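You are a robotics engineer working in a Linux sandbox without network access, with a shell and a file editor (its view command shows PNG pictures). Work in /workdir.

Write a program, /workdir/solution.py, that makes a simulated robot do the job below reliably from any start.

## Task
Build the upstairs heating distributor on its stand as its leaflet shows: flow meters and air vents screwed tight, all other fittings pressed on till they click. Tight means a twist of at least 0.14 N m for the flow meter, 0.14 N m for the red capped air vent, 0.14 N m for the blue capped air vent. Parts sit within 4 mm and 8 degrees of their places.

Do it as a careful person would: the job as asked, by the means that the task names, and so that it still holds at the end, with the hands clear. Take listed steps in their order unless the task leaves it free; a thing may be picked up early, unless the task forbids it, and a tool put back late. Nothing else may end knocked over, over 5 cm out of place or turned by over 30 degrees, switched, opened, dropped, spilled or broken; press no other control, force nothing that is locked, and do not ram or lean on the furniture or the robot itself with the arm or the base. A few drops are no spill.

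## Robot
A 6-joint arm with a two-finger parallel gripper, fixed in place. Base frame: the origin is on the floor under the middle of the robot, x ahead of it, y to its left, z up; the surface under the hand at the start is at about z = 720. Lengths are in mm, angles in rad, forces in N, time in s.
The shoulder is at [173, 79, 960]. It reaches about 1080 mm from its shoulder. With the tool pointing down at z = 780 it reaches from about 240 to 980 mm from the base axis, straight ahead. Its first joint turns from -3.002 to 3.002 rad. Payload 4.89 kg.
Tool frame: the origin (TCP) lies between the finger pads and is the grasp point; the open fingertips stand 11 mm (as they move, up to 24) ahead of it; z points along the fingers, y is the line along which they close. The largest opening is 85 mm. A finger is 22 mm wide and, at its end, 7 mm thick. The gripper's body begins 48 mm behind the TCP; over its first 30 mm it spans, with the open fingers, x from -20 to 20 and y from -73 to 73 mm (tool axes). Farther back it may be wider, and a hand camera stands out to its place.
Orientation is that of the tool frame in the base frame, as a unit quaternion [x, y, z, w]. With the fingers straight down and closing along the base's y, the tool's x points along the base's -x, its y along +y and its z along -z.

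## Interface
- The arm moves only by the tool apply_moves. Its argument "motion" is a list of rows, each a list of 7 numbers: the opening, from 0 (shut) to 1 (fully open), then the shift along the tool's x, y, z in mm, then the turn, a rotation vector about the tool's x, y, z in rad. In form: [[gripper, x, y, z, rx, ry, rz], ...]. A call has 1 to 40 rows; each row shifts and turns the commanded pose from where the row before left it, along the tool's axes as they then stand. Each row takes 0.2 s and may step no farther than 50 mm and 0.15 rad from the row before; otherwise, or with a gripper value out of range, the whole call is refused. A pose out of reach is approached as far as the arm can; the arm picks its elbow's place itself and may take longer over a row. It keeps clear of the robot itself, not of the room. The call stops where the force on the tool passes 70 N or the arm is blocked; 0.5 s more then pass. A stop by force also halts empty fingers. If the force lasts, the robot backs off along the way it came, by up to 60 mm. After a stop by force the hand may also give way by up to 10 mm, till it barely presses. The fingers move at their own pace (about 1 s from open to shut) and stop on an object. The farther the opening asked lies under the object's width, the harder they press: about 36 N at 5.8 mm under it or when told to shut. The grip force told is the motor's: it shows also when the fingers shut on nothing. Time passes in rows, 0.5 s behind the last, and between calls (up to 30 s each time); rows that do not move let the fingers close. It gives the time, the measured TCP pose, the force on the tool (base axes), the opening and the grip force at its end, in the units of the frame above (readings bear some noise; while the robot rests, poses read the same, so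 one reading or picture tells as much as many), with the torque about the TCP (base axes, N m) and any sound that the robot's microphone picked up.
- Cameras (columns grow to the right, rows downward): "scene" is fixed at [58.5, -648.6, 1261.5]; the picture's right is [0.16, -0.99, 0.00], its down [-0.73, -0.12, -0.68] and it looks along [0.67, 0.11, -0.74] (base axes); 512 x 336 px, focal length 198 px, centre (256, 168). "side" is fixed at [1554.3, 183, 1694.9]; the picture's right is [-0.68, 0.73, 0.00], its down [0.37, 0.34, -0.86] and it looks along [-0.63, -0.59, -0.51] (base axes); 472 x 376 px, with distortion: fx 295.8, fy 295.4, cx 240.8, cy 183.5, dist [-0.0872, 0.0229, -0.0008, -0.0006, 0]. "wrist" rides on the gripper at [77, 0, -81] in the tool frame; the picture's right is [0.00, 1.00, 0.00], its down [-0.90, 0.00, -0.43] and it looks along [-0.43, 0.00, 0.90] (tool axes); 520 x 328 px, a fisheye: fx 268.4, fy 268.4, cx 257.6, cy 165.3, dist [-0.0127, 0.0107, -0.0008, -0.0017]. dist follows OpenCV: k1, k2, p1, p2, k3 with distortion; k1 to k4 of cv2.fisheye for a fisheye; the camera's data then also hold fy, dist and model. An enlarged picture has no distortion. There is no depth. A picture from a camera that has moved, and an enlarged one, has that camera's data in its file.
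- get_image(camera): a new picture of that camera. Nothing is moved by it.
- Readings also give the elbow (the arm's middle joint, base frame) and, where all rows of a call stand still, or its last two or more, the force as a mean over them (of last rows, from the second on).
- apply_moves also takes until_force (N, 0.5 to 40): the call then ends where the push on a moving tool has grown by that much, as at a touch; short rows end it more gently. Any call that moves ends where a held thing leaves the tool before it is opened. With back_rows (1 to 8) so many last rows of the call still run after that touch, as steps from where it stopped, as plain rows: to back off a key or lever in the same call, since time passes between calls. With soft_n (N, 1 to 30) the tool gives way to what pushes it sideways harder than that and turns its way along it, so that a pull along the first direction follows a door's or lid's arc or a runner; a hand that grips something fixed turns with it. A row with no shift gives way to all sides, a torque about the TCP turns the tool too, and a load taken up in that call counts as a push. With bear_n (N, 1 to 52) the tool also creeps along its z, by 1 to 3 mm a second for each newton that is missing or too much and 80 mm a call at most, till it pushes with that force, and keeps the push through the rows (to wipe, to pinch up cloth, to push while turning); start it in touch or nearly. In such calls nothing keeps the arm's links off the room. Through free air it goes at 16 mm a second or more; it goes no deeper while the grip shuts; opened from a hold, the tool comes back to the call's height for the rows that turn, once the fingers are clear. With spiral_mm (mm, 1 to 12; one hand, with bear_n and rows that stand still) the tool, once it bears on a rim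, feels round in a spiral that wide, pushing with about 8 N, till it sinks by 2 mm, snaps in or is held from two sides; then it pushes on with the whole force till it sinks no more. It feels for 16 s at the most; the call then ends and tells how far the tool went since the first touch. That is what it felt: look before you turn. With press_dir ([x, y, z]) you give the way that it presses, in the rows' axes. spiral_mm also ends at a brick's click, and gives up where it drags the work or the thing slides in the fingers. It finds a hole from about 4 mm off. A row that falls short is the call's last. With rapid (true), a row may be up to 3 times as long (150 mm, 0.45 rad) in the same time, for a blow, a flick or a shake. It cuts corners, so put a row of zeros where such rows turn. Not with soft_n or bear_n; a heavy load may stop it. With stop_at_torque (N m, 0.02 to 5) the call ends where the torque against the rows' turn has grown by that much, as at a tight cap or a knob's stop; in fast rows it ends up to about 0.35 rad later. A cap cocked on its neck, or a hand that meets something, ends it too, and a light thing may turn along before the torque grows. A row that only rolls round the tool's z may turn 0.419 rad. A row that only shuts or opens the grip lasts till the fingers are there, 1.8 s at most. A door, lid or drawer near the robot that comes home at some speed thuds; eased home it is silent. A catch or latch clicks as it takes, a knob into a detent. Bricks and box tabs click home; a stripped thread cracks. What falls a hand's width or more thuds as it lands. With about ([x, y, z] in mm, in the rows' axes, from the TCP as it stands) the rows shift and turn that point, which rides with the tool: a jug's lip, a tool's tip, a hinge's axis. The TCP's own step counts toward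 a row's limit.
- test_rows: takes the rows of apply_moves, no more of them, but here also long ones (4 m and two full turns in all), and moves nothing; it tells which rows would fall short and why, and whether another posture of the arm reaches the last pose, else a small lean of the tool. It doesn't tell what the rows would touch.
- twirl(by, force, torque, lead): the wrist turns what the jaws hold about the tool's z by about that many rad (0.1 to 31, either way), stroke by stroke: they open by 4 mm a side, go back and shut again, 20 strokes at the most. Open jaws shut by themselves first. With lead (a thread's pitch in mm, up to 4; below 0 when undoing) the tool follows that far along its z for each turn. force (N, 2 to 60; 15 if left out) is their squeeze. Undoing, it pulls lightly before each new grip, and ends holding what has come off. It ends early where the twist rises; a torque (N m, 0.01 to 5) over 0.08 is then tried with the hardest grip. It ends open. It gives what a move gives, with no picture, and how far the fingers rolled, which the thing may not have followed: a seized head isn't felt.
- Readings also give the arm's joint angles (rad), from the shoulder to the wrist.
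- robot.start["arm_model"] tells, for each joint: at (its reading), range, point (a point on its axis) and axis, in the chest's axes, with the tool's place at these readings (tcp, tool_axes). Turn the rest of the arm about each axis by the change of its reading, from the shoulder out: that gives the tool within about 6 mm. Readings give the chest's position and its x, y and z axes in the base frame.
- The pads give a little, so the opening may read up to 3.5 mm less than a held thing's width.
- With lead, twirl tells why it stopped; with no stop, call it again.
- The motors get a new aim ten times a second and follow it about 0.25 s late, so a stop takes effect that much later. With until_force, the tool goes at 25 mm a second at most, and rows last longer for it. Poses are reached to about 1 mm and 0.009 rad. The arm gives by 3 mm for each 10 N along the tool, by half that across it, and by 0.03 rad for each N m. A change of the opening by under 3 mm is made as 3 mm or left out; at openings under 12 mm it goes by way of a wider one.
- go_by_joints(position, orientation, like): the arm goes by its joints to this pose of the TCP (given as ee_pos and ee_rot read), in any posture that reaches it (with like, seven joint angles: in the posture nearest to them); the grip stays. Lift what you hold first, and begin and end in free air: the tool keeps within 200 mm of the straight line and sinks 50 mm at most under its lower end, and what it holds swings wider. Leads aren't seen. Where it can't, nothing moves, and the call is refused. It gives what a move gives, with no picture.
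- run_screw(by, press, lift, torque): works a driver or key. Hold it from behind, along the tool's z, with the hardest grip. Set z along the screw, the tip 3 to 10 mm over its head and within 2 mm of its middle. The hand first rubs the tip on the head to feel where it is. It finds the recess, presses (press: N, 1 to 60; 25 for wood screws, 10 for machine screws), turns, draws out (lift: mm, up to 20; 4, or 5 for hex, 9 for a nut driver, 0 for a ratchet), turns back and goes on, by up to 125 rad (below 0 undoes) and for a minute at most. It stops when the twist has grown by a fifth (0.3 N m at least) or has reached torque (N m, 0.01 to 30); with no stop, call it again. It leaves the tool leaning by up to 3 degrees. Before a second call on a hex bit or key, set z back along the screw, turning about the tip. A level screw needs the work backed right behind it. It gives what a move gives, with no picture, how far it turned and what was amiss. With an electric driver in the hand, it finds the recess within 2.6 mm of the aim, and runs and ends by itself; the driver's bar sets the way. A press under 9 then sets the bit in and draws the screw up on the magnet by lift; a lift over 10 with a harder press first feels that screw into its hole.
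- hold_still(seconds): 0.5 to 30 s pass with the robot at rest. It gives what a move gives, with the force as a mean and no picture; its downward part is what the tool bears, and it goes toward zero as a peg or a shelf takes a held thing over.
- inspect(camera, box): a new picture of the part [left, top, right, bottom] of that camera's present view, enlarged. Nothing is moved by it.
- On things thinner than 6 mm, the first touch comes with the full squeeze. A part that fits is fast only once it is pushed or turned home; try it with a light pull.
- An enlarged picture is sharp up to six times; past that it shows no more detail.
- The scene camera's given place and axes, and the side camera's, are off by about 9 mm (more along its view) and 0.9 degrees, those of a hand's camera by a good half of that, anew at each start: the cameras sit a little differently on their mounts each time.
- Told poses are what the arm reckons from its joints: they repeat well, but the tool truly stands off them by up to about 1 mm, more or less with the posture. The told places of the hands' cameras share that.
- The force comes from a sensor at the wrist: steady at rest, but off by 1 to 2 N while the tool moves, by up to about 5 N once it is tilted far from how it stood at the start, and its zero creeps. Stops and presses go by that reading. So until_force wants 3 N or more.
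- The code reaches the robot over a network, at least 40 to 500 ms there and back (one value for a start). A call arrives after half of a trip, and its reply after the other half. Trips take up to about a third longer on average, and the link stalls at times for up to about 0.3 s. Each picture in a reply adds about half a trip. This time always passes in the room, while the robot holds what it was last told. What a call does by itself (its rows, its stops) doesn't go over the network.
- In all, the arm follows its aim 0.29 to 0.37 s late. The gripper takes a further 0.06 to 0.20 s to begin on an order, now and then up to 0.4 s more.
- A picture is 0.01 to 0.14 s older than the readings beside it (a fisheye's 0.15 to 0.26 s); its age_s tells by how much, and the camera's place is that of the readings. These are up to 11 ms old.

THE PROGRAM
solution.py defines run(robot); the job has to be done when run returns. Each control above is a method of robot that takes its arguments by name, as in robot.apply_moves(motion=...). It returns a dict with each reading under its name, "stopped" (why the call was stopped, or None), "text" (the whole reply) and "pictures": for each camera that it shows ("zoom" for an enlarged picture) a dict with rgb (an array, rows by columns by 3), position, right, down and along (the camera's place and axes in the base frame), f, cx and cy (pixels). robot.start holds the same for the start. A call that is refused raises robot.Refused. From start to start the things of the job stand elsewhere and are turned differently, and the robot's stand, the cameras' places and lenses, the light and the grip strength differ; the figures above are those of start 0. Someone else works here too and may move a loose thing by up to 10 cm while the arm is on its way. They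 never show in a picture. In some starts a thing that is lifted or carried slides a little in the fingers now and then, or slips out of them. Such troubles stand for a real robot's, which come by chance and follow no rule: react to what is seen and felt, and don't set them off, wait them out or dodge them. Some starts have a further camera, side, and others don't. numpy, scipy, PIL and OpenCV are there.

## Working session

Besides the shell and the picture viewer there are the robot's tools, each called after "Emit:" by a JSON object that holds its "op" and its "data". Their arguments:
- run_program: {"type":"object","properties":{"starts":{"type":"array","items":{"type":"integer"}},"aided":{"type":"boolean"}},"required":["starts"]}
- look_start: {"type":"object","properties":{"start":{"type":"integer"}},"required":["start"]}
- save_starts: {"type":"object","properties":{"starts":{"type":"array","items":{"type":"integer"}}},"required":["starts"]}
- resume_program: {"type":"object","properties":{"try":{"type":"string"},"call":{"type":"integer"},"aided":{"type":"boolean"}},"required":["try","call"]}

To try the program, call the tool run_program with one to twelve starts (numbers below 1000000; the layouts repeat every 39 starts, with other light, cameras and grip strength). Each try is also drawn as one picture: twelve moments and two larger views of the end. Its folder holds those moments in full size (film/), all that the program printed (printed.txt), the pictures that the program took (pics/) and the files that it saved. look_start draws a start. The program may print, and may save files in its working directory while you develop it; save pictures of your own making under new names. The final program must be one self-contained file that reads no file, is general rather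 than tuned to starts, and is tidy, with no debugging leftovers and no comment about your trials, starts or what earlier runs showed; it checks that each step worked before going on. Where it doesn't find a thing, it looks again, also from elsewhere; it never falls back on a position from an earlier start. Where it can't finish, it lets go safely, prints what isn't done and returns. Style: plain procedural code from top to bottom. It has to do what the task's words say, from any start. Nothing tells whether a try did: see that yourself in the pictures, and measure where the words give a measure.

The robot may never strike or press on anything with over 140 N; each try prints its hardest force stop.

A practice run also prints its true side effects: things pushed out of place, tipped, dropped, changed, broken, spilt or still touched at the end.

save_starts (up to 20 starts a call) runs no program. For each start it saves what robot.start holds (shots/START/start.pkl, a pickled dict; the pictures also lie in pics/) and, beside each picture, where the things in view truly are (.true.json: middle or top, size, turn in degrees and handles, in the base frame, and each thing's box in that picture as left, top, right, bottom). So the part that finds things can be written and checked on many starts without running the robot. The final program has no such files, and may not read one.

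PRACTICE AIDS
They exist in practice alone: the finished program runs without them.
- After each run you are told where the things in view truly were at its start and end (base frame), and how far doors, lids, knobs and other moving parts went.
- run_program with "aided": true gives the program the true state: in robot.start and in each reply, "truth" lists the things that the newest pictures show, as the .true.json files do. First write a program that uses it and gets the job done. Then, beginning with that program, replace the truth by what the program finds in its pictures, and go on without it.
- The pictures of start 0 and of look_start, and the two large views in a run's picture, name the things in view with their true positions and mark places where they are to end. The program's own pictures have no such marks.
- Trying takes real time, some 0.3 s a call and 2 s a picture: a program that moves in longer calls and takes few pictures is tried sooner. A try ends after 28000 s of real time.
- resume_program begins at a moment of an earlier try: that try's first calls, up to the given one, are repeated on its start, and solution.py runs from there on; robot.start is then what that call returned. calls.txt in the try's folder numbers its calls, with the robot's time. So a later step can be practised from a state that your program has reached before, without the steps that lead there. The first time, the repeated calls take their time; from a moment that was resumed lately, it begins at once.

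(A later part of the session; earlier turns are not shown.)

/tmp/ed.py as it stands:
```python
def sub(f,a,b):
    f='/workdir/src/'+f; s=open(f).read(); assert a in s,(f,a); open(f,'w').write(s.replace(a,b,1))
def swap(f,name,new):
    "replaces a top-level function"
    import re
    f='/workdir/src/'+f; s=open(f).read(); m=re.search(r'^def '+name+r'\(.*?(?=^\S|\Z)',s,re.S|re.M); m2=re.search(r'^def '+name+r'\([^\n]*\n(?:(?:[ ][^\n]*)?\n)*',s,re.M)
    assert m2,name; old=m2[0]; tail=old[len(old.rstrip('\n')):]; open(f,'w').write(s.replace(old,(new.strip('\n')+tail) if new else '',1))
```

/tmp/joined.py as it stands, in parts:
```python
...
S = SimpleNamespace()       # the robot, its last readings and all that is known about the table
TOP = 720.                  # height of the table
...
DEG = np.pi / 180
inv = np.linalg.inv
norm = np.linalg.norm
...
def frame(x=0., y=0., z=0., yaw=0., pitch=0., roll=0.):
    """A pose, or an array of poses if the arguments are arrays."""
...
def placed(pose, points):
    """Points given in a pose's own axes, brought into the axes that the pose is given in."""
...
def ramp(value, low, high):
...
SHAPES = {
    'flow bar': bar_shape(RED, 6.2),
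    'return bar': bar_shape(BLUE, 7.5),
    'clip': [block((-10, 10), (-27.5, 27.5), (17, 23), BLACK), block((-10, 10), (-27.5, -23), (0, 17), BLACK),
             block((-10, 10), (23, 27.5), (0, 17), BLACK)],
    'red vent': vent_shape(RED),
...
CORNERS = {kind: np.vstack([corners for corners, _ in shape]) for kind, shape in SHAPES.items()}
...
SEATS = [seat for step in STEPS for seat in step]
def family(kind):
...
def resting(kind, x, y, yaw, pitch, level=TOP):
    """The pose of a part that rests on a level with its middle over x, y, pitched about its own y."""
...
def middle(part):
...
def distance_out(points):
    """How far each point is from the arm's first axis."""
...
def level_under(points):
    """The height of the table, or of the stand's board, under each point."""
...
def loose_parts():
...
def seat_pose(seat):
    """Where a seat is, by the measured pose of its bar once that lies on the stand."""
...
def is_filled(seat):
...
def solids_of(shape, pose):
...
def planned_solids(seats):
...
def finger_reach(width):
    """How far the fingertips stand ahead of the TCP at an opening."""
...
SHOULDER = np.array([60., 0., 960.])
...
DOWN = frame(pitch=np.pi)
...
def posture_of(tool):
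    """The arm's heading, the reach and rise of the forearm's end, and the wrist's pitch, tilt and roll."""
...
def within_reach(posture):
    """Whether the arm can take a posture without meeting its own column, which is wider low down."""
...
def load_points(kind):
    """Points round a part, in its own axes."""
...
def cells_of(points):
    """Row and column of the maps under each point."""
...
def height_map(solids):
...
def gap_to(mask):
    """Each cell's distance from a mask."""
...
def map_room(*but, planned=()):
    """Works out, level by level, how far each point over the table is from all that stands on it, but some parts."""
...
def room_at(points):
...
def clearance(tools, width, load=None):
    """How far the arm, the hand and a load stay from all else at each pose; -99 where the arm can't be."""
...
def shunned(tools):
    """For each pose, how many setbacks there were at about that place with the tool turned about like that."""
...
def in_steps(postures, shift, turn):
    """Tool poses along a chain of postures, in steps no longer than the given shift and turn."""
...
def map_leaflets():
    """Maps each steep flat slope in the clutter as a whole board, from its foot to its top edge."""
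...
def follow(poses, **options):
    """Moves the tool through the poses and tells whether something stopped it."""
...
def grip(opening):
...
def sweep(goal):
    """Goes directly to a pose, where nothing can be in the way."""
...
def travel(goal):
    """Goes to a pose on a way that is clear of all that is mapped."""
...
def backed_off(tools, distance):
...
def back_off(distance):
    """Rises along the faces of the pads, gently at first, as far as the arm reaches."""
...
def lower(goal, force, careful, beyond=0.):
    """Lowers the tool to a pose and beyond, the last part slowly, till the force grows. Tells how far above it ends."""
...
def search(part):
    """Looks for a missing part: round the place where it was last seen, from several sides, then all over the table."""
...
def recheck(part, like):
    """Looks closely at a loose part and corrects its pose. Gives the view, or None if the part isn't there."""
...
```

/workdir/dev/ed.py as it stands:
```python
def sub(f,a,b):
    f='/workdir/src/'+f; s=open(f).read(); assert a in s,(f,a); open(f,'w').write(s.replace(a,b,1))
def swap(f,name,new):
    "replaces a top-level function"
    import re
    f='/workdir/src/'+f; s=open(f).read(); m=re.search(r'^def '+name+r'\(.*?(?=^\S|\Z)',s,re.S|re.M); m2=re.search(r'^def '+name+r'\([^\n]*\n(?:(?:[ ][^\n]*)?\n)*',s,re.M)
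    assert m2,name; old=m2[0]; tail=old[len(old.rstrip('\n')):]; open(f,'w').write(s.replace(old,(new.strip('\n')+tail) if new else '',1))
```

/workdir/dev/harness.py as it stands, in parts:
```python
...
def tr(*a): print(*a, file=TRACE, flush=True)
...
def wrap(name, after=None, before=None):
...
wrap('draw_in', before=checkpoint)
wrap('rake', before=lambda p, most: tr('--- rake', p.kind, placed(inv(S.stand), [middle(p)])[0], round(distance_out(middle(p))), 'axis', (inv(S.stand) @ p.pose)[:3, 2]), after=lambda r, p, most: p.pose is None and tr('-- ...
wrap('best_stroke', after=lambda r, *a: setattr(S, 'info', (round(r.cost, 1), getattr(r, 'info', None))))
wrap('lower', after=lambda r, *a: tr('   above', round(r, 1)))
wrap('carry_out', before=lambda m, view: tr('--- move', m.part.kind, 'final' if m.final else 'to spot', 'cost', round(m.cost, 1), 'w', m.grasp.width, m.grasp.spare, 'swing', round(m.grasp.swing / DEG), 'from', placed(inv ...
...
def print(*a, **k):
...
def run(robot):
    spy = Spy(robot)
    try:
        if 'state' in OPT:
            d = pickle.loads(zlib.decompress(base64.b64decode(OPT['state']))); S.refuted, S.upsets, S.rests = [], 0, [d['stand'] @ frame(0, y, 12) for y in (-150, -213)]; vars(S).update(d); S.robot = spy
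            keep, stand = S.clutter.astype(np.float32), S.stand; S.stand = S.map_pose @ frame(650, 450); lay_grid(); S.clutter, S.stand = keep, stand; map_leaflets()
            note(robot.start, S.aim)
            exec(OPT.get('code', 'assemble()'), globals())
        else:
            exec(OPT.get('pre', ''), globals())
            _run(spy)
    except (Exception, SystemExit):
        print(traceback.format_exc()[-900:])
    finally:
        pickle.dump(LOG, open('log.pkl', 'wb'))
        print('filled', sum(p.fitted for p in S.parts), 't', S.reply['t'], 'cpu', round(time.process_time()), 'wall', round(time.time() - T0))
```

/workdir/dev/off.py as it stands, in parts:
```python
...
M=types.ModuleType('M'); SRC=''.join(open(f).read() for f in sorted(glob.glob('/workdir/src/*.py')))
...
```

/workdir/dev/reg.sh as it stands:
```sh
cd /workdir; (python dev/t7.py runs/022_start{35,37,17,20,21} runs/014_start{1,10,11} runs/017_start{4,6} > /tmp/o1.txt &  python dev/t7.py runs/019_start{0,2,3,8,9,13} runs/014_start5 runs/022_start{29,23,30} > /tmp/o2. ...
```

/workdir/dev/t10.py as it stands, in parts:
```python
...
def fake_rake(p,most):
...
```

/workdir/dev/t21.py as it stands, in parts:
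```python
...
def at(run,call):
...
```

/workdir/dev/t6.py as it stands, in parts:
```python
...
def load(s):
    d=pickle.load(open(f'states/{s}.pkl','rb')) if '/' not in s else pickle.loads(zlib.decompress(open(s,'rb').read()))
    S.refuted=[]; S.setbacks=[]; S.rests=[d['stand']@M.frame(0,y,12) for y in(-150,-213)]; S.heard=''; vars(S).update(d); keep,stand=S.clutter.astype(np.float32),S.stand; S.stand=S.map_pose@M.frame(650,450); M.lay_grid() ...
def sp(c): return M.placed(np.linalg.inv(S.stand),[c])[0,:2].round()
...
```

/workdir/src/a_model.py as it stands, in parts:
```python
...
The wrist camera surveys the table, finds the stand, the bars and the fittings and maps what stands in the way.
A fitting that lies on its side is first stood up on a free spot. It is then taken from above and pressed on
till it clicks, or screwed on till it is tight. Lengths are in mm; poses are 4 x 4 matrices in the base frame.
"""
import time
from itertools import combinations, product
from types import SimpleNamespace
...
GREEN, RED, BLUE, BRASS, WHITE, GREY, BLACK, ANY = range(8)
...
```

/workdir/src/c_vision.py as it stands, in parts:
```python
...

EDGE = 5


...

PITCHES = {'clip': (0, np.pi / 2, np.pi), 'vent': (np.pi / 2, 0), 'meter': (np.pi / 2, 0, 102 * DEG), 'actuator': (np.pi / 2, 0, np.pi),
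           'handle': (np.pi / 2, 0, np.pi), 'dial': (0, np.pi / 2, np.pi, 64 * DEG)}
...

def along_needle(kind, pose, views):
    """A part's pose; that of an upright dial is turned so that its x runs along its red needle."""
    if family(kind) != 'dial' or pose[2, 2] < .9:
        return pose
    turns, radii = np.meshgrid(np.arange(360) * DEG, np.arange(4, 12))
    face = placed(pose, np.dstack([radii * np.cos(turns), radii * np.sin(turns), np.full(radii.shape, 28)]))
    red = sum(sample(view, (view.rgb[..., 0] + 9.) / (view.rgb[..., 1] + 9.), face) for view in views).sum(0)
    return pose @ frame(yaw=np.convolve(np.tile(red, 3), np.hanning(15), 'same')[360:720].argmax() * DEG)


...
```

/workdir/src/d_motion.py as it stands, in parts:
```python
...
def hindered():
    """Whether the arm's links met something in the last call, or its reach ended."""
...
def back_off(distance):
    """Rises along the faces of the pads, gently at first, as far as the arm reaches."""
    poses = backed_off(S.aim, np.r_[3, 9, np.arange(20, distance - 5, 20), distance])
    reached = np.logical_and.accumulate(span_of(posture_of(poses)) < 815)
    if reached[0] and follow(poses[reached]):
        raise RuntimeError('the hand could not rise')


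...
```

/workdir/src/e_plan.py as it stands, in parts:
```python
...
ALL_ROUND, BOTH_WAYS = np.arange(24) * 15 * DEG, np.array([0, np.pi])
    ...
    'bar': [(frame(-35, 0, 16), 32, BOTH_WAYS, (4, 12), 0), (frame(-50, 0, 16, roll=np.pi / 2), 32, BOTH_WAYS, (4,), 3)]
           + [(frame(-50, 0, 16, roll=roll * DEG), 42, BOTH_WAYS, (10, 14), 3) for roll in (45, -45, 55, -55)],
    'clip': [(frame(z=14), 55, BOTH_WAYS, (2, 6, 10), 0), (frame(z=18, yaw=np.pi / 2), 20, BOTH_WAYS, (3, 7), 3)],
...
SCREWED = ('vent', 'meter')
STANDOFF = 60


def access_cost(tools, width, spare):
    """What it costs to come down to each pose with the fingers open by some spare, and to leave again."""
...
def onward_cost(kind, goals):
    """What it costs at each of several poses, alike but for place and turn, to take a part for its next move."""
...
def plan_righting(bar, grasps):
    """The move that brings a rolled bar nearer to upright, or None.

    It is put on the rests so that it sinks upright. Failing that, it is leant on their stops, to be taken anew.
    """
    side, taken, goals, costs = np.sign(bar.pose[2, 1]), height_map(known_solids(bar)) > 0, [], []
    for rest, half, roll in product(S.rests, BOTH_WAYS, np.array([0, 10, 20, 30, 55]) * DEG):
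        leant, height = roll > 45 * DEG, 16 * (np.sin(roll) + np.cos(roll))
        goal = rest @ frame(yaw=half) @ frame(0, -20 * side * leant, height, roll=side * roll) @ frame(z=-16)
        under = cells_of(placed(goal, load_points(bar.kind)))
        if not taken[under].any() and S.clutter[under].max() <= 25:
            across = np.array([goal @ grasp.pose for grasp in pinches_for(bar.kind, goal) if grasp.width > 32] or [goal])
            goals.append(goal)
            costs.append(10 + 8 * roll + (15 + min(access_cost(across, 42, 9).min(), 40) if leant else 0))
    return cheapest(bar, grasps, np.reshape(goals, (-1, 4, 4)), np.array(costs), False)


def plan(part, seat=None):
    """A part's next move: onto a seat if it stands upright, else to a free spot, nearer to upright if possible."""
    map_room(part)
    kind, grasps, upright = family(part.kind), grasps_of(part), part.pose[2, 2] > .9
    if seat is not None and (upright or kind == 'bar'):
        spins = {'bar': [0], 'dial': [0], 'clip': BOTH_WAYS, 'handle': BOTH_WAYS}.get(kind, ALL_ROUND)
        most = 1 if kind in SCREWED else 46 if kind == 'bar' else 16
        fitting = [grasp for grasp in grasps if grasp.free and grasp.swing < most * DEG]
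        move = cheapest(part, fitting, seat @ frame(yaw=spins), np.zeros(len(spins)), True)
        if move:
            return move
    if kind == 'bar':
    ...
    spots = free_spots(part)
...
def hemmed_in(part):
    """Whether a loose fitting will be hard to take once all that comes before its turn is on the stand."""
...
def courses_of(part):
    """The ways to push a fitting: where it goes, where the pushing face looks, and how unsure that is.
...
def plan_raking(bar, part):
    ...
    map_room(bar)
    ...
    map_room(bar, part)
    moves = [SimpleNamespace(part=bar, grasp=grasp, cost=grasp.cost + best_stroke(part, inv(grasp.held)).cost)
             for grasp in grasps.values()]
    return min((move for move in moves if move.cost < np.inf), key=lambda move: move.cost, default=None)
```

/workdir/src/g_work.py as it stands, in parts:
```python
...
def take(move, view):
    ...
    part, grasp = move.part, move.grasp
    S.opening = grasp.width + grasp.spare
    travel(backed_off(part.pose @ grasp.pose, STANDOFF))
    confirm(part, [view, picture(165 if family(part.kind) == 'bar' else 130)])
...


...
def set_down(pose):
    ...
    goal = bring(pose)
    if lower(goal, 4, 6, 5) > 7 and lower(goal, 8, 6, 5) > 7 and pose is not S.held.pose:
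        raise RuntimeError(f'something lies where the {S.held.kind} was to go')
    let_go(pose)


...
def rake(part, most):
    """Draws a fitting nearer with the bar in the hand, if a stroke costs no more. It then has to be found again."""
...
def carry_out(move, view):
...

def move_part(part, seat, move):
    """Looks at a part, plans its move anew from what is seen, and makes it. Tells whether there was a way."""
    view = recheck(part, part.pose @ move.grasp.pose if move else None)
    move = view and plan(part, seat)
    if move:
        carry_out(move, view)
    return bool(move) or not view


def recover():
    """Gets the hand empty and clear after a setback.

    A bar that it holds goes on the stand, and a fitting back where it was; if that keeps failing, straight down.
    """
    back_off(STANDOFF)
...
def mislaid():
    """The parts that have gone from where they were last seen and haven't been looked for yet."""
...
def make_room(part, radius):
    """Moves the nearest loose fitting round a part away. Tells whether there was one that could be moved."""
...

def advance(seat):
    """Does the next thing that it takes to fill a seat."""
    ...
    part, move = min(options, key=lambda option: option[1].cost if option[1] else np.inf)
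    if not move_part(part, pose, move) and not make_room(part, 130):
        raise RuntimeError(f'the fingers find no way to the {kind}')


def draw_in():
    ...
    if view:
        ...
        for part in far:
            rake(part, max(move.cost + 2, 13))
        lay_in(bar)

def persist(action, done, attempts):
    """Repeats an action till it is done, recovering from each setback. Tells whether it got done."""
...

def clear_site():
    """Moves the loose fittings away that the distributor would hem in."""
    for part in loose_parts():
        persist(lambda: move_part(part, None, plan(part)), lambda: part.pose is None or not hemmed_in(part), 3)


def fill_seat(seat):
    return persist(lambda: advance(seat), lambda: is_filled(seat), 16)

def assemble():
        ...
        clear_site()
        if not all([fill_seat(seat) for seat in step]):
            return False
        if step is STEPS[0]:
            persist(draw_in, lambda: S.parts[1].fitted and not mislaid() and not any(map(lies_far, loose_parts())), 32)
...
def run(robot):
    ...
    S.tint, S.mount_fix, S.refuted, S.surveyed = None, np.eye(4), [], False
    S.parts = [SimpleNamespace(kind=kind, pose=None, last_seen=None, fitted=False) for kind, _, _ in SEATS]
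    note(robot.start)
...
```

```bash
cd /workdir && cat dev/t10.py | head -40; cat dev/t23.py; grep -n "best_stroke" -r dev/*.py | cut -c1-80
```

```text
import sys; sys.path.insert(0,'dev')
from t12 import *
def fake_move(p,seat,m):
    m=M.plan(p,seat)
    if not m: print(f'\n  NO MOVE {p.kind}',end=''); return False
    print(f'\n  move {p.kind} {sp(M.middle(p))} -> {sp(m.goal[:3,3])} c{m.cost:.0f} w{m.grasp.width}',end=''); p.pose=m.goal; return True
def fake_take(m,v): S.held,S.hold=m.part,np.linalg.inv(m.grasp.held); print(f'\n  take sw{m.grasp.swing/M.DEG:.0f} c{m.cost:.1f}',end='')
def fake_rake(p,most):
    M.map_room(p); k=M.best_stroke(p,S.hold); print(f'\n  rake {p.kind} {sp(M.middle(p))} r{M.distance_out(M.middle(p)):.0f} c{k.cost:.1f}',end='')
    if k.cost<most: k.end=M.middle(p)+k.way*k.length; print(f' -> {sp(k.end)} {M.distance_out(k.end):.0f}',getattr(k,'info',''),end=''); p.pose=M.frame(*(k.end-M.middle(p)))@p.pose
def fake_lay(b): S.held=None; b.fitted=True
M.move_part,M.take,M.rake,M.lay_in=fake_move,fake_take,fake_rake,fake_lay; M.recheck=lambda p,l:True
for s in sys.argv[1:]:
    load(s); t=time.time(); print(s,end=':'); seat_bars()
    for k in range(14):
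        if not any(map(M.lies_far,M.loose_parts())): print(' DONE',end=''); break
        try: M.draw_in()
        except RuntimeError as e: print(' !!',e,end=''); break
    print(' t',round(time.time()-t),flush=True)
import sys; sys.path.insert(0,'dev')
from t21 import *
for run,call,kind,where in (('runs/031_start90',69,'meter',(124,98)),('runs/031_start93',47,'actuator',(130,145))):
    at(run,call+2); p=min((p for p in M.loose_parts() if p.kind==kind),key=lambda p:np.linalg.norm(sp(M.middle(p))-where))
    if '90' in run:
        for b,y in zip(S.parts[:2],(-150,-213)): b.pose=S.stand@M.frame(0,y,12); b.fitted=False
    M.map_room(p); print(kind,sp(M.middle(p)),(np.linalg.inv(S.stand)@p.pose)[:3,2])
    gs=M.pinches_for(kind,p.pose)
    for w in {g.width for g in gs}:
        a=[g for g in gs if g.width==w]; T=p.pose@np.array([g.pose for g in a]); c=np.min([M.clearance(M.backed_off(T,h),w+9) for h in (0,15,35,60)],0)
        for i in np.argsort(-c)[:3]:
            hb=M.hand_balls(w+9); g=M.room_at(M.placed(T[i],hb[:,:3]))-hb[:,3]; print(w,c[i],'z',(np.linalg.inv(S.stand)@T[i])[:3,2],'x',(np.linalg.inv(S.stand)@T[i])[:3,0],'ball',hb[g.argmin()],g.min())
    m=M.plan(p); print(m and (m.cost,m.grasp.cost,m.grasp.width))
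dev/harness.py:54:wrap('best_stroke', after=lambda r, *a: setattr(S, 'info', (ro
dev/t10.py:9:    M.map_room(p); k=M.best_stroke(p,S.hold); print(f'\n  rake {p.k
dev/x2.py:14:    stroke = best_stroke(part, S.hold)
```

```bash
cd /workdir && python - <<'E'
import sys; sys.path.insert(0,'dev')
from ed import *
sub('e_plan.py',"42, BOTH_WAYS, (10, 14), 3)","44, BOTH_WAYS, (10, 14), 3)")
sub('e_plan.py',"access_cost(across, 42, 9)","access_cost(across, 44, 9)")
sub('e_plan.py',"STANDOFF = 60\n","STANDOFF = 60\nSTROKE = np.arange(-15, 166, 15)        # how far a stroke has pushed a fitting; it starts a little short of it\n")
swap('e_plan.py','best_stroke','''
def best_stroke(part, starts, ways, costs, width, load=None):
    """The best of several strokes that push a fitting. Each has a start, a way and a cost for each length."""
    centre = middle(part)
    core = centre + .6 * np.r_[[np.zeros(3)], placed(part.pose, CORNERS[part.kind][::5]) - centre]
    core[:, 2] = core[:, 2].clip(level_under([centre])[0] + 8)
    best, gaps = SimpleNamespace(cost=np.inf), np.where(within_reach(posture_of(starts)) & (costs.min(1) < 60), 15., -99)
    for length, cost in zip(STROKE, costs.T):
        alive = np.flatnonzero(gaps > 1.5)
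        if not len(alive):
            break
        tools, moved = frame(*((length - STROKE[0]) * ways[alive]).T) @ starts[alive], core + length * ways[alive, None]
        for poses in (tools, backed_off(tools, STANDOFF)):
            gaps[alive] = np.minimum(gaps[alive], clearance(poses, width, load))
        if length >= 30:
            room = np.minimum(room_at(moved).min(1), gap_to(~S.table)[cells_of(moved[:, 0])] - 10)
            gaps[alive[room < 3]] = -99
            totals = (cost[alive] + 6 * (1 - ramp(gaps[alive], 0, 12)) ** 2 + 8 * (1 - ramp(room, 5, 38)) ** 2
                      + 3 * shunned(starts[alive]) + length / 50 + np.where(gaps[alive] > 1.5, 0, np.inf))
            if totals.min() < best.cost:
                index = alive[totals.argmin()]
                best = SimpleNamespace(cost=totals.min(), start=starts[index], way=ways[index], length=length)
    return best


def finger_stroke(part):
    """The best way to push a fitting with the shut fingertips to where it can be taken, then and later."""
    course, facing, doubt = courses_of(part).T
    course, doubt = course[abs(course - facing) < .01], doubt[abs(course - facing) < .01]
    ways, centre = frame(yaw=course)[:, :3, 0], middle(part)
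    map_room(part, planned=planned_solids(SEATS))
    ends = frame(*(ways[:, None] * STROKE[:, None]).reshape(-1, 3).T) @ part.pose
    costs = onward_cost(part.kind, ends).reshape(len(ways), -1) + doubt[:, None]
    behind = centre + ways * (((placed(part.pose, CORNERS[part.kind]) - centre) @ ways.T).min(0)[:, None] - 22)
    leans = [(0, 0), *product(np.arange(8) * np.pi / 4, (15 * DEG, 32 * DEG))]
    options = product(range(len(ways)), leans, np.arange(4) * np.pi / 2, (4, 15))
    index, toward, lean, turn, height = np.array([(i, *lean, turn, height) for i, lean, turn, height in options]).T
    index = index.astype(int)
    starts = (frame(*behind[index, :2].T, level_under([centre])[0] + height + 11 * np.sin(lean), course[index] + toward, lean)
              @ frame(yaw=turn - toward) @ DOWN @ frame(z=-finger_reach(0)))
    map_room()
    blocked = np.min([clearance(backed_off(starts, lift), 0) for lift in (0, 20, STANDOFF)], 0) < 1.5
    map_room(part)
    extra = 4 * lean ** 2 + height / 5 + np.where(blocked, np.inf, 0)
    return best_stroke(part, starts, ways[index], costs[index] + extra[:, None], 0)


def bar_stroke(part, hold):
    """The best way to draw a fitting nearer with the side of a held bar, whose far end dips down behind it."""
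    centre, corners, courses = middle(part), placed(part.pose, CORNERS[part.kind]), courses_of(part)
    courses = courses[np.cos(courses[:, 0] - np.arctan2(*(SHOULDER - centre)[1::-1])) > .25]
    options = product(courses, (1, -1), (-242, 174), np.array([6, 11, 16, 22]) * DEG, np.array([0, 10, 20, 30]) * DEG)
    course, facing, doubt, side, end, dip, lean = np.array([(*first, *rest) for first, *rest in options]).T
    ways, depths = frame(yaw=course)[:, :3, 0], frame(yaw=facing)[:, :3, 0] @ corners.T
    weights = np.exp(depths.min(1, keepdims=True) - depths)
    contact = weights @ corners[:, :2] / weights.sum(1, keepdims=True)
    gap = 12 + (corners[:, 2].max() - TOP) * np.tan(lean)
    bar = (frame(*contact.T, TOP, facing - side * np.pi / 2) @ frame(40 - 65 * dip, -side * gap, 3, 0, dip, -side * lean)
           @ frame(y=-16 * side) @ frame(yaw=np.pi * (end < 0)) @ frame(-end))
    too_far = (distance_out(centre + ways[:, None] * STROKE[:, None]) - 945).clip(0)
    costs = (40 * dip ** 2 + 12 * lean ** 2 + doubt)[:, None] + too_far / 5
    return best_stroke(part, bar @ inv(hold), ways, costs, 32, placed(hold, load_points('return bar')))
''')
sub('e_plan.py',"grasp.cost + best_stroke(part, inv(grasp.held)).cost","grasp.cost + bar_stroke(part, inv(grasp.held)).cost")
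swap('g_work.py','rake','''
def push(part, stroke):
    """Pushes a fitting along the table. It then has to be found again."""
    travel(backed_off(stroke.start, STANDOFF))
    if lower(stroke.start, 6, 6) < 3:
        expected = frame(*stroke.length * stroke.way) @ part.pose
        S.clutter = np.maximum(S.clutter, height_map(solids_of(SHAPES[part.kind], expected)))
        part.pose, part.last_seen = None, middle(part) + stroke.length * stroke.way
        follow(frame(*np.outer(stroke.way, np.arange(3, stroke.length + 16, 3))) @ stroke.start, until_force=6)
        sweep(frame(*-8 * stroke.way) @ S.aim)
    back_off(STANDOFF)


def nudge(part):
    """Pushes a fitting with the shut fingertips to where it can be taken. Tells whether there was a way."""
    part.misses = 0
    stroke = family(part.kind) != 'bar' and finger_stroke(part)
    if not stroke or stroke.cost > 35:
        return False
    grip(0)
    push(part, stroke)
    return True
''')
sub('g_work.py',"""            rake(part, max(move.cost + 2, 13))
""","""            map_room(part)
            stroke = bar_stroke(part, S.hold)
            if stroke.cost < max(move.cost + 2, 13):
                push(part, stroke)
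""")
sub('g_work.py',"""    S.opening = grasp.width + grasp.spare
    travel(""","""    S.opening, part.misses = grasp.width + grasp.spare, part.misses + 1
    travel(""")
sub('g_work.py',"""inv(grasp.held)
    back_off(STANDOFF)
""","""inv(grasp.held)
    back_off(STANDOFF)
    part.misses = 0
""")
swap('g_work.py','move_part','''
def move_part(part, seat, move):
    """Looks at a part, plans its move anew from what is seen, and makes it. Tells whether there was a way.

    One that has escaped the fingers again and again is pushed elsewhere instead.
    """
    view = recheck(part, part.pose @ move.grasp.pose if move else None)
    if not view or (part.misses > 2 and nudge(part)):
        return True
    move = plan(part, seat)
    if move:
        carry_out(move, view)
    return bool(move)
''')
sub('g_work.py','''def advance(seat):''','''def work_on(part, seat, move):
    """Makes a part's next move or, if the fingers can't get at it, makes way for that."""
    if not (move_part(part, seat, move) or make_room(part, 130) or nudge(part)):
        raise RuntimeError(f'the fingers find no way to the {part.kind}')


def advance(seat):''')
sub('g_work.py','''    if not move_part(part, pose, move) and not make_room(part, 130):
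        raise RuntimeError(f'the fingers find no way to the {kind}')
''','''    work_on(part, pose, move)
''')
swap('g_work.py','clear_site','''
def clear_site():
    """Moves the loose fittings away that the distributor would hem in."""
    for part in loose_parts():
        persist(lambda: search(mislaid()[0]) if mislaid() else work_on(part, None, plan(part)),
                lambda: not mislaid() and (part.pose is None or not hemmed_in(part)), 6)
''')
sub('g_work.py',"last_seen=None, fitted=False)","last_seen=None, fitted=False, misses=0)")
sub('../dev/harness.py',"wrap('rake', before=lambda p, most: tr('--- rake', p.kind,","wrap('push', before=lambda p, k: tr('--- push', p.kind, 'c', round(k.cost, 1), k.length, k.way @ S.stand[:3, :3], 'toolz', (inv(S.stand) @ k.start)[:3, 2],")
sub('../dev/harness.py',"[p.last_seen])[0], S.info))","[p.last_seen])[0]))")
sub('../dev/harness.py',"wrap('best_stroke', after=lambda r, *a: setattr(S, 'info', (round(r.cost, 1), getattr(r, 'info', None))))\n","")
sub('../dev/harness.py',"vars(S).update(d); S.robot = spy","vars(S).update(d); S.robot = spy; [vars(p).setdefault('misses', 0) for p in S.parts]")
sub('../dev/t6.py',"S.held=None; M.map_leaflets()","S.held=None; M.map_leaflets(); [vars(p).setdefault('misses',0) for p in S.parts]")
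sub('../dev/t10.py','''def fake_rake(p,most):
    M.map_room(p); k=M.best_stroke(p,S.hold); print(''','''def fake_rake(p,k):
    print(''')
sub('../dev/t10.py',"if k.cost<most: k.end","k.end")
sub('../dev/t10.py',"M.rake,","M.push,")
E
cat > dev/t29.py <<'E'
import sys; sys.path.insert(0,'dev')
from t21 import *
def show(p):
    t=time.time(); m=M.plan(p); k=M.finger_stroke(p); Si=np.linalg.inv(S.stand)
    print(p.kind,sp(M.middle(p)),(Si@p.pose)[:3,2].round(2),'plan',m and round(m.cost),'stroke',round(k.cost,1),k.cost<99 and (k.length,(Si[:3,:3]@k.way).round(2),(Si@k.start)[:3,2].round(2),(Si@k.start)[:3,3].round()),round(time.time()-t,1),flush=True)
for run,call,kind,where in (('runs/031_start90',69,'meter',(124,98)),('runs/031_start93',47,'actuator',(130,145))):
    at(run,call+2); p=min((p for p in M.loose_parts() if p.kind==kind),key=lambda p:np.linalg.norm(sp(M.middle(p))-where))
    show(p)
    for b,seat in zip(S.parts[:2],M.SEATS): b.pose=M.seat_pose(seat); b.fitted=True
    show(p)
    for k,x,y,a,pitch,lv in (('meter',0,0,0,1.57,12),('meter',0,0,1.57,1.57,12),('clip',30,0,0,0,12),('actuator',-30,0,0,1.57,12),('red dial',-150,0,0,0,12),('blue vent',0,-98,0,1.57,0),('blue handle',60,-5,1,1.57,12),('clip',0,100,0.3,0,0)):
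        q=[q for q in S.parts if q.kind==k][0]; keep=q.pose; q.pose=S.stand@M.resting(k,x,y,a,pitch,lv); show(q); q.pose=keep
E
python dev/t29.py | sed 's/np.float64//g; s/array//g; s/np.int64//g'
```

```text
meter [123.  98.] [ 0.96 -0.28  0.  ] plan None stroke 14.7 ((165), ([-0.96,  0.28,  0.  ]), ([ 0.25, -0.07, -0.97]), ([166.,  86.,  41.])) 1.3
meter [123.  98.] [ 0.96 -0.28  0.  ] plan None stroke 46.7 ((75), ([-0.96,  0.28,  0.  ]), ([-0.23, -0.13, -0.97]), ([178.,  87.,  41.])) 1.2
meter [-0.  0.] [ 1. -0.  0.] plan 39 stroke 50.5 ((60), ([ 1., -0.,  0.]), ([ 0., -0., -1.]), ([-51.,   0.,  51.])) 1.3
meter [-0.  0.] [0. 1. 0.] plan 35 stroke 50.2 ((45), ([-1.,  0.,  0.]), ([-0., -0., -1.]), ([35., -0., 51.])) 1.3
clip [30.  0.] [0. 0. 1.] plan 17 stroke 49.9 ((30), ([1., 0., 0.]), ([ 0., -0., -1.]), ([-2., -0., 51.])) 1.5
actuator [-30.   0.] [ 1. -0.  0.] plan 37 stroke 49.9 ((30), ([-1.,  0.,  0.]), ([-0., -0., -1.]), ([18., -0., 51.])) 1.7
red dial [-150.   -0.] [0. 0. 1.] plan 16 stroke 51.9 ((30), ([1., 0., 0.]), ([ 0.26,  0.  , -0.97]), ([-197.,   -0.,   53.])) 1.7
blue vent [  0. -98.] [ 1. -0.  0.] plan 37 stroke 47.5 ((30), ([ 1., -0.,  0.]), ([ 0.18,  0.18, -0.97]), ([ -51., -102.,   30.])) 1.8
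blue handle [60. -5.] [0.54 0.84 0.  ] plan None stroke 14.6 ((165), ([1., 0., 0.]), ([ 0., -0., -1.]), ([13., -5., 51.])) 1.5
clip [ -0. 100.] [0. 0. 1.] plan 20 stroke 51.4 ((45), ([0.97, 0.26, 0.  ]), ([ 0.22, -0.13, -0.97]), ([-37.,  95.,  41.])) 1.5
actuator [128. 149.] [-0.34 -0.94  0.  ] plan 38 stroke inf False 1.5
actuator [128. 149.] [-0.34 -0.94  0.  ] plan 38 stroke inf False 1.2
meter [0. 0.] [1. 0. 0.] plan 38 stroke 50.5 ((60), ([1., 0., 0.]), ([-0., -0., -1.]), ([-51.,   0.,  51.])) 1.1
meter [0. 0.] [0. 1. 0.] plan 34 stroke 50.2 ((45), ([-1.,  0.,  0.]), ([-0., -0., -1.]), ([35., -0., 51.])) 1.0
clip [30.  0.] [0. 0. 1.] plan 16 stroke 49.9 ((30), ([1., 0., 0.]), ([ 0., -0., -1.]), ([-2., -0., 51.])) 1.2
actuator [-30.   0.] [1. 0. 0.] plan 37 stroke 49.9 ((30), ([-1., -0.,  0.]), ([ 0., -0., -1.]), ([18.,  0., 51.])) 1.5
red dial [-150.    0.] [0. 0. 1.] plan 16 stroke 51.9 ((30), ([1., 0., 0.]), ([ 0.26,  0.  , -0.97]), ([-197.,   -0.,   53.])) 1.5
blue vent [  0. -98.] [1. 0. 0.] plan 37 stroke 19.4 ((165), ([1., 0., 0.]), ([-0., -0., -1.]), ([-47., -98.,  28.])) 1.4
blue handle [60. -5.] [0.54 0.84 0.  ] plan None stroke 15.2 ((165), ([1., 0., 0.]), ([ 0., -0., -1.]), ([13., -5., 51.])) 1.1
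clip [  0. 100.] [0. 0. 1.] plan 19 stroke inf False 1.1
```

```bash
cd /workdir && python - <<'E'
import sys; sys.path.insert(0,'dev')
from ed import *
swap('e_plan.py','finger_stroke','''
def finger_stroke(part):
    """The best way to push a fitting with the shut fingertips to where it can be taken."""
    courses, centre = courses_of(part), middle(part)
    course, _, doubt = courses[abs(courses[:, 0] - courses[:, 1]) < 15 * DEG].T
    ways = frame(yaw=course)[:, :3, 0]
    behind = centre + ways * (((placed(part.pose, CORNERS[part.kind]) - centre) @ ways.T).min(0)[:, None] - 22)
    leans = [(0, 0), *product(np.arange(8) * np.pi / 4, (15 * DEG, 32 * DEG))]
    options = list(product(leans, np.arange(4) * np.pi / 2, (4, 15)))
    toward, lean, turn, height = np.array([(*lean, turn, height) for lean, turn, height in options]).T
    hands = frame(0, 0, height + 11 * np.sin(lean), toward, lean) @ frame(yaw=turn - toward) @ DOWN @ frame(z=-finger_reach(0))
    starts = (frame(*behind[:, :2].T, level_under([centre])[0], course)[:, None] @ hands).reshape(-1, 4, 4)
    map_room()
    blocked = np.min([clearance(backed_off(starts, lift), 0) for lift in (0, 20, STANDOFF)], 0) < 1.5
    map_room(part)
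    ends = frame(*(ways[:, None] * STROKE[:, None]).reshape(-1, 3).T) @ part.pose
    onward = onward_cost(part.kind, ends).reshape(len(ways), 1, -1)
    costs = (onward + doubt[:, None, None] + (4 * lean ** 2 + height / 5)[:, None]).reshape(len(starts), -1)
    costs[blocked] = np.inf
    return best_stroke(part, starts, np.repeat(ways, len(hands), 0), costs, 0)
''')
E
python dev/t29.py | sed 's/np.float64//g; s/array//g; s/np.int64//g'
```

```text
meter [123.  98.] [ 0.96 -0.28  0.  ] plan None stroke 10.8 ((90), ([-0.96,  0.28,  0.  ]), ([ 0.25, -0.07, -0.97]), ([166.,  86.,  41.])) 1.1
meter [123.  98.] [ 0.96 -0.28  0.  ] plan None stroke 16.0 ((75), ([0.99, 0.16, 0.  ]), ([-0.26, -0.04, -0.97]), ([77., 91., 41.])) 1.0
meter [-0.  0.] [ 1. -0.  0.] plan 39 stroke 50.5 ((60), ([ 1., -0.,  0.]), ([ 0., -0., -1.]), ([-51.,   0.,  51.])) 1.0
meter [-0.  0.] [0. 1. 0.] plan 35 stroke 50.2 ((45), ([-1.,  0.,  0.]), ([-0., -0., -1.]), ([35., -0., 51.])) 1.0
clip [30.  0.] [0. 0. 1.] plan 17 stroke 49.9 ((30), ([1., 0., 0.]), ([ 0., -0., -1.]), ([-2., -0., 51.])) 1.1
actuator [-30.   0.] [ 1. -0.  0.] plan 37 stroke 49.9 ((30), ([-1.,  0.,  0.]), ([-0., -0., -1.]), ([18., -0., 51.])) 1.5
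red dial [-150.   -0.] [0. 0. 1.] plan 16 stroke 45.4 ((60), ([1., 0., 0.]), ([ 0.18,  0.18, -0.97]), ([-195.,   -4.,   53.])) 1.4
blue vent [  0. -98.] [ 1. -0.  0.] plan 37 stroke 13.4 ((45), ([-0.91, -0.42,  0.  ]), ([ 0.18,  0.5 , -0.85]), ([ 39., -90.,  41.])) 1.6
blue handle [60. -5.] [0.54 0.84 0.  ] plan None stroke 14.6 ((165), ([1., 0., 0.]), ([ 0., -0., -1.]), ([13., -5., 51.])) 1.0
clip [ -0. 100.] [0. 0. 1.] plan 20 stroke 51.4 ((45), ([0.97, 0.26, 0.  ]), ([ 0.22, -0.13, -0.97]), ([-37.,  95.,  41.])) 1.1
actuator [128. 149.] [-0.34 -0.94  0.  ] plan 38 stroke inf False 1.5
actuator [128. 149.] [-0.34 -0.94  0.  ] plan 38 stroke inf False 1.4
meter [0. 0.] [1. 0. 0.] plan 38 stroke 50.5 ((60), ([1., 0., 0.]), ([-0., -0., -1.]), ([-51.,   0.,  51.])) 1.4
meter [0. 0.] [0. 1. 0.] plan 34 stroke 50.2 ((45), ([-1.,  0.,  0.]), ([-0., -0., -1.]), ([35., -0., 51.])) 1.1
clip [30.  0.] [0. 0. 1.] plan 16 stroke 49.9 ((30), ([1., 0., 0.]), ([ 0., -0., -1.]), ([-2., -0., 51.])) 1.1
actuator [-30.   0.] [1. 0. 0.] plan 37 stroke 49.9 ((30), ([-1., -0.,  0.]), ([ 0., -0., -1.]), ([18.,  0., 51.])) 1.6
red dial [-150.    0.] [0. 0. 1.] plan 16 stroke 15.3 ((30), ([1., 0., 0.]), ([ 0.26,  0.  , -0.97]), ([-197.,   -0.,   53.])) 1.4
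blue vent [  0. -98.] [1. 0. 0.] plan 37 stroke 13.5 ((45), ([-0.91, -0.42,  0.  ]), ([ 0.18,  0.5 , -0.85]), ([ 39., -90.,  41.])) 1.7
blue handle [60. -5.] [0.54 0.84 0.  ] plan None stroke 15.2 ((165), ([1., 0., 0.]), ([ 0., -0., -1.]), ([13., -5., 51.])) 1.0
clip [  0. 100.] [0. 0. 1.] plan 19 stroke inf False 0.9
```

```bash
cd /workdir && python - <<'E'
import sys; sys.path.insert(0,'dev')
from ed import *
sub('g_work.py',"if not stroke or stroke.cost > 35:","if not stroke or stroke.cost == np.inf:")
sub('d_motion.py',"    if reached[0] and follow(poses[reached]):","    if reached[0] and follow(poses[reached]) and S.reply['stopped']:")
sub('g_work.py',"""    back_off(STANDOFF)
    if S.held and S.upsets > 2:""","""    back_off(STANDOFF)
    if hindered():          # the elbow rises as the hand comes up and in
        follow(in_steps(posture_of(S.aim) + np.outer((0, 1), (0, -60, 100, 0, 0, 0)), 47, .14))
    if S.held and S.upsets > 2:""")
sub('g_work.py',"""and pose is not S.held.pose:
""","""and pose is not S.held.pose:
        S.clutter = np.maximum(S.clutter, height_map(solids_of(SHAPES[S.held.kind], pose)))
""")
sub('g_work.py',"lambda: is_filled(seat), 16)","lambda: is_filled(seat), 14)")
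sub('g_work.py',"""        if not all([fill_seat(seat) for seat in step]):
            return False
""","""        left_over = [seat for seat in step if not fill_seat(seat)]
        if not all(map(fill_seat, left_over)):
            return False
""")
E
(python dev/t10.py 17 20 13 37 21 35 > /tmp/a.txt &  python dev/t6.py 17 20 13 37 > /tmp/b.txt; wait); cat /tmp/a.txt /tmp/b.txt | cut -c1-400
```

```text
17:
  move red handle [-423. -210.] -> [-380.  -60.] c16 w54
  take sw7 c11.9
  rake meter [  82. -262.] r977 c11.8 -> [  59. -243.] 954 
  rake actuator [ 299. -245.] r1025 c10.4 -> [ 301. -170.] 958 
  move meter [  59. -243.] -> [-300.  170.] c17 w26
  move actuator [ 301. -170.] -> [316.  18.] c36 w40
  take sw22 c8.5
  rake actuator [ 389. -206.] r1030 c8.1 -> [ 385. -116.] 950 
  move actuator [ 385. -116.] -> [460. 144.] c36 w51.5 DONE t 9
20:
  move actuator [434. -42.] -> [286.  20.] c36 w40
  move blue dial [-432. -242.] -> [-360.   70.] c13 w37.5
  move actuator [ 400. -133.] -> [279. 326.] c38 w40
  take sw22 c5.6
  rake red vent [ 312. -187.] r1000 c5.2 -> [ 238. -172.] 954 
  move red vent [ 238. -172.] -> [360. 340.] c25 w30
  take sw38 c12.1
  rake meter [ 232. -269.] r1041 c10.2 -> [ 246. -165.] 951 
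  move meter [ 246. -165.] -> [141. 174.] c35 w26 DONE t 11
13:
  move actuator [419. -50.] -> [344. 183.] c35 w40
  move actuator [ 223. -208.] -> [264. 235.] c38 w51.5
  take sw22 c3.5
  rake actuator [ 305. -199.] r990 c3.2 -> [ 297. -140.] 936 
  move actuator [ 297. -140.] -> [204. 150.] c36 w51.5
  take sw22 c10.0
  rake actuator [ 397. -202.] r1043 c9.7 -> [ 328. -123.] 939 
  move actuator [ 328. -123.] -> [342. 256.] c36 w40 DONE t 9
37:
  move actuator [ 306. -142.] -> [346.  60.] c35 w40
  move meter [ 225. -198.] -> [366. 104.] c33 w26
  move actuator [ 383. -113.] -> [320. 260.] c18 w40
  take sw22 c6.0
  rake meter [ 199. -282.] r1015 c5.7 -> [ 267. -166.] 941 
  rake actuator [ 358. -238.] r1050 c11.5 -> [400. -78.] 947 
  move meter [ 267. -166.] -> [221. 210.] c35 w26
  move actuator [400. -78.] -> [-390.  170.] c17 w40 DONE t 7
21:
  move actuator [ 399. -115.] -> [372. 264.] c40 w40
  take sw15 c11.5
  rake meter [ 346. -208.] r1007 c11.3 -> [ 378. -108.] 950 
  move meter [ 378. -108.] -> [362. 164.] c38 w58 DONE t 4
35:
  take sw15 c9.2
  rake actuator [ 246. -260.] r1014 c9.0 -> [ 209. -195.] 940 
  move actuator [ 209. -195.] -> [297. 272.] c36 w40 DONE t 4
17: 30 moves; travel 269 cpu 37  RESCUE meter>37L RESCUE blue >19 | meter NO PLAN (array([  82., -262.]), np.float64(977.0)) | actuator NO PLAN (array([ 389., -206.]), np.float64(1030.0)) | actuator NO PLAN (array([ 299., -245.]), np.float64(1025.0))
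20: 38 moves; travel 329 cpu 46  RESCUE clip>14 RESCUE blue >70L | red vent NO PLAN (array([ 312., -187.]), np.float64(1000.0)) | meter NO PLAN (array([ 232., -269.]), np.float64(1041.0))
13: 35 moves; travel 311 cpu 42  RESCUE clip>17 RESCUE clip>14 | clip=36 | actuator NO PLAN (array([ 397., -202.]), np.float64(1043.0)) | actuator NO PLAN (array([ 305., -199.]), np.float64(990.0))
37: 36 moves; travel 313 cpu 41  RESCUE clip>12 RESCUE meter>36L | meter NO PLAN (array([ 199., -282.]), np.float64(1015.0)) | actuator NO PLAN (array([ 358., -238.]), np.float64(1050.0))
```

```bash
cd /workdir && time bash dev/reg.sh
```

```text
022_start35 unused red handle [ 451. -208.] 2.66 unused red handle [ 450. -138.] 2.69 ((3.29), 'clip') 
022_start37 unused red handle [ 452. -207.] 2.61 unused red handle [ 456. -138.] 2.69 ((3.23), 'meter') 
022_start17 unused red handle [ 450. -207.] 2.58 unused red handle [ 450. -139.] 2.62 unused clip [ 144. -206.] 2.65 ((3.35), 'clip') 
022_start20 unused red handle [ 451. -208.] 2.68 unused red handle [ 450. -138.] 2.77 unused clip [ 144. -205.] 2.59 ((3.32), 'actuator') 
022_start21 unused red handle [ 451. -207.] 2.59 unused red handle [ 451. -138.] 2.7 ((3.03), 'clip') 
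014_start1 return bar at [ -34. -213.] err [-0.2 -0.4 7.3] yaw 0 tilt 0/0 unused red handle [ 451. -207.] 2.54 unused red handle [ 457. -150.] 2.68 unused clip [ 144. -206.] 2.5 ((3.19), 'blue vent') 
014_start10 unused red handle [ 450. -139.] 2.65 unused clip [ -61. -204.] 2.63 unused clip [ 60. -204.] 2.65 unused clip [ 143. -205.] 2.65 ((3.04), 'meter') 
014_start11 unused red handle [ 451. -207.] 2.63 unused red handle [ 451. -138.] 2.71 unused clip [ -61. -205.] 2.54 ((3.39), 'meter') 
017_start4 unused red handle [ 448. -208.] 2.69 unused red handle [ 449. -150.] 2.8 ((3.39), 'clip') 
017_start6 unused red handle [ 450. -208.] 2.59 unused red handle [ 456. -149.] 2.7 ((3.52), 'blue vent') 
019_start0 unused red handle [ 450. -208.] 2.61 unused red handle [ 456. -152.] 2.65 ((3.28), 'clip') 
019_start2 unused red handle [ 450. -208.] 2.59 unused red handle [ 457. -139.] 2.77 unused clip [ 60. -205.] 2.57 unused clip [ 144. -206.] 2.64 ((3.46), 'clip') 
019_start3 unused red handle [ 451. -207.] 2.55 unused red handle [ 456. -151.] 2.68 ((3.29), 'clip') 
019_start8 unused red handle [ 452. -207.] 2.59 unused red handle [ 458. -150.] 2.72 unused clip [-200. -143.] 2.57 ((3.48), 'clip') odd [('rh', [-242.0, 92.0], 1, (1.79))]
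019_start9 unused red handle [ 450. -209.] 2.59 unused red handle [ 451. -138.] 2.7 ((3.25), 'red dial') 
019_start13 unused red handle [ 451. -207.] 2.64 unused red handle [ 456. -149.] 2.67 unused clip [ -57. -205.] 2.53 unused clip [ 144. -206.] 2.59 ((3.21), 'red dial') 
014_start5 unused red handle [ 451. -207.] 2.62 unused red handle [ 451. -138.] 2.71 ((3.12), 'clip') 
022_start29 unused red handle [ 457. -219.] 2.6 unused red handle [ 442. -128.] 2.56 ((2.79), 'meter') 
022_start23 unused red handle [ 451. -207.] 2.65 unused red handle [ 450. -150.] 2.71 ((3.36), 'blue vent') 
022_start30 unused red handle [ 452. -207.] 2.67 unused red handle [ 451. -138.] 2.74 ((3.59), 'meter') 
real	6m32.185s
user	12m53.521s
sys	0m1.965s
```

```bash
cd /workdir && python - <<'E'
import sys; sys.path.insert(0,'dev')
from ed import *
sub('a_model.py','''A fitting that lies on its side is first stood up on a free spot. It is then taken from above and pressed on
till it clicks, or screwed on till it is tight. Lengths are in mm; poses are 4 x 4 matrices in the base frame.''',
'''A fitting that lies on its side is first stood up on a free spot. It is then taken from above and pressed on
till it clicks, or screwed on till it is tight. What lies out of reach is raked in with the return bar, what is
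hemmed in is pushed clear, and what is dropped or moved is looked for again.

Lengths are in mm; poses are 4 x 4 matrices in the base frame.''')
s=open('src/c_vision.py').read()
i=s.index("PITCHES = {"); j=s.index("def along_needle")
open('src/c_vision.py','w').write(s[:i]+s[j:])
sub('c_vision.py','''EDGE = 5
''','''EDGE = 5            # a millimetre of matching outline counts as much as this many square millimetres of paint

# The pitches at which each family can come to rest, the most usual first, and the paints that give the kinds away.
PITCHES = {'clip': (0, np.pi / 2, np.pi), 'vent': (np.pi / 2, 0), 'meter': (np.pi / 2, 0, 102 * DEG),
           'actuator': (np.pi / 2, 0, np.pi), 'handle': (np.pi / 2, 0, np.pi), 'dial': (0, np.pi / 2, np.pi, 64 * DEG)}
SEED_PAINTS = {RED: ('meter', 'red vent', 'red handle'), BLUE: ('blue vent', 'blue handle'), BLACK: ('clip',),
               WHITE: ('actuator', 'red dial', 'blue dial')}
''')
E
awk 'length>120 {print FILENAME":"FNR": "length}' src/*.py | wc -l; awk 'length>120 {print FILENAME":"FNR": "$0}' src/*.py
```

```text
18
src/b_space.py:23:     return np.stack([heading, reach - WRIST_AHEAD * np.cos(pitch), z + WRIST_AHEAD * np.sin(pitch), pitch, tilt, roll], -1)
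src/c_vision.py:133:     return SimpleNamespace(gain=(gain * shown[..., None]).ravel(), cells=np.arange(0, gain.size, 9).reshape(shown.shape),
src/c_vision.py:207:     """Finds how the camera truly sits on the wrist: rays to the same feature must meet, on the table if it lies there."""
src/c_vision.py:209:     features = [sift.detectAndCompute(cv2.cvtColor(view.rgb, cv2.COLOR_RGB2GRAY), (~hand_outline(view)).astype(np.uint8))
src/c_vision.py:295:             if abs(norm(a - b) - 150) < 7 and all(norm(rings - (a + (b - a) * k / 3), axis=1).min() < 8 for k in (1, 2)):
src/c_vision.py:348:     matcher = cv2.StereoSGBM_create(0, 16 * int(baseline / 9.6 + 1), 5, P1=600, P2=3200, disp12MaxDiff=1, preFilterCap=31,
src/c_vision.py:353:     return eye_a[:3, 3] + (np.c_[u, v, np.ones(len(u))] @ inv(lens).T * (330 * baseline / shift[v, u])[:, None]) @ axes.T
src/c_vision.py:374:     agreed = [height * (sum((abs(other - height) < 6 + height / 15) & (other > 0) for other in near) >= 2) for height in heights]
src/d_motion.py:26:         rows = np.c_[np.full(len(batch), S.opening / 85), steps[:, :3, 3], Rotation.from_matrix(steps[:, :3, :3]).as_rotvec()]
src/d_motion.py:105:     along, heading = np.broadcast_arrays(unit(target - eye), np.stack([np.cos(heading), np.sin(heading), 0 * heading], -1))
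src/e_plan.py:15:     'actuator': [(frame(z=29), 40, ALL_ROUND, (2, 7, 12), 0), (frame(z=25.75, roll=np.pi / 2), 51.5, BOTH_WAYS, (4, 10), 3)],
src/e_plan.py:113:                 best = SimpleNamespace(part=part, grasp=grasp, goal=goals[hopeful[costs.argmin()]], cost=costs.min(), final=final)
src/e_plan.py:128:             across = np.array([goal @ grasp.pose for grasp in pinches_for(bar.kind, goal) if grasp.width > 32] or [goal])
src/e_plan.py:205:     best, gaps = SimpleNamespace(cost=np.inf), np.where(within_reach(posture_of(starts)) & (costs.min(1) < 60), 15., -99)
src/e_plan.py:233:     hands = frame(0, 0, height + 11 * np.sin(lean), toward, lean) @ frame(yaw=turn - toward) @ DOWN @ frame(z=-finger_reach(0))
src/e_plan.py:255:     bar = (frame(*contact.T, TOP, facing - side * np.pi / 2) @ frame(40 - 65 * dip, -side * gap, 3, 0, dip, -side * lean)
src/f_find.py:40:     return [view_from(*placed(S.stand, [eye, target]), yaw + heading * DEG, half) for eye, target, heading, half in stations]
src/f_find.py:59:     S.clutter = np.where(S.clutter < 70, cv2.morphologyEx(S.clutter, cv2.MORPH_OPEN, np.ones((5, 5), np.uint8)), S.clutter)
```

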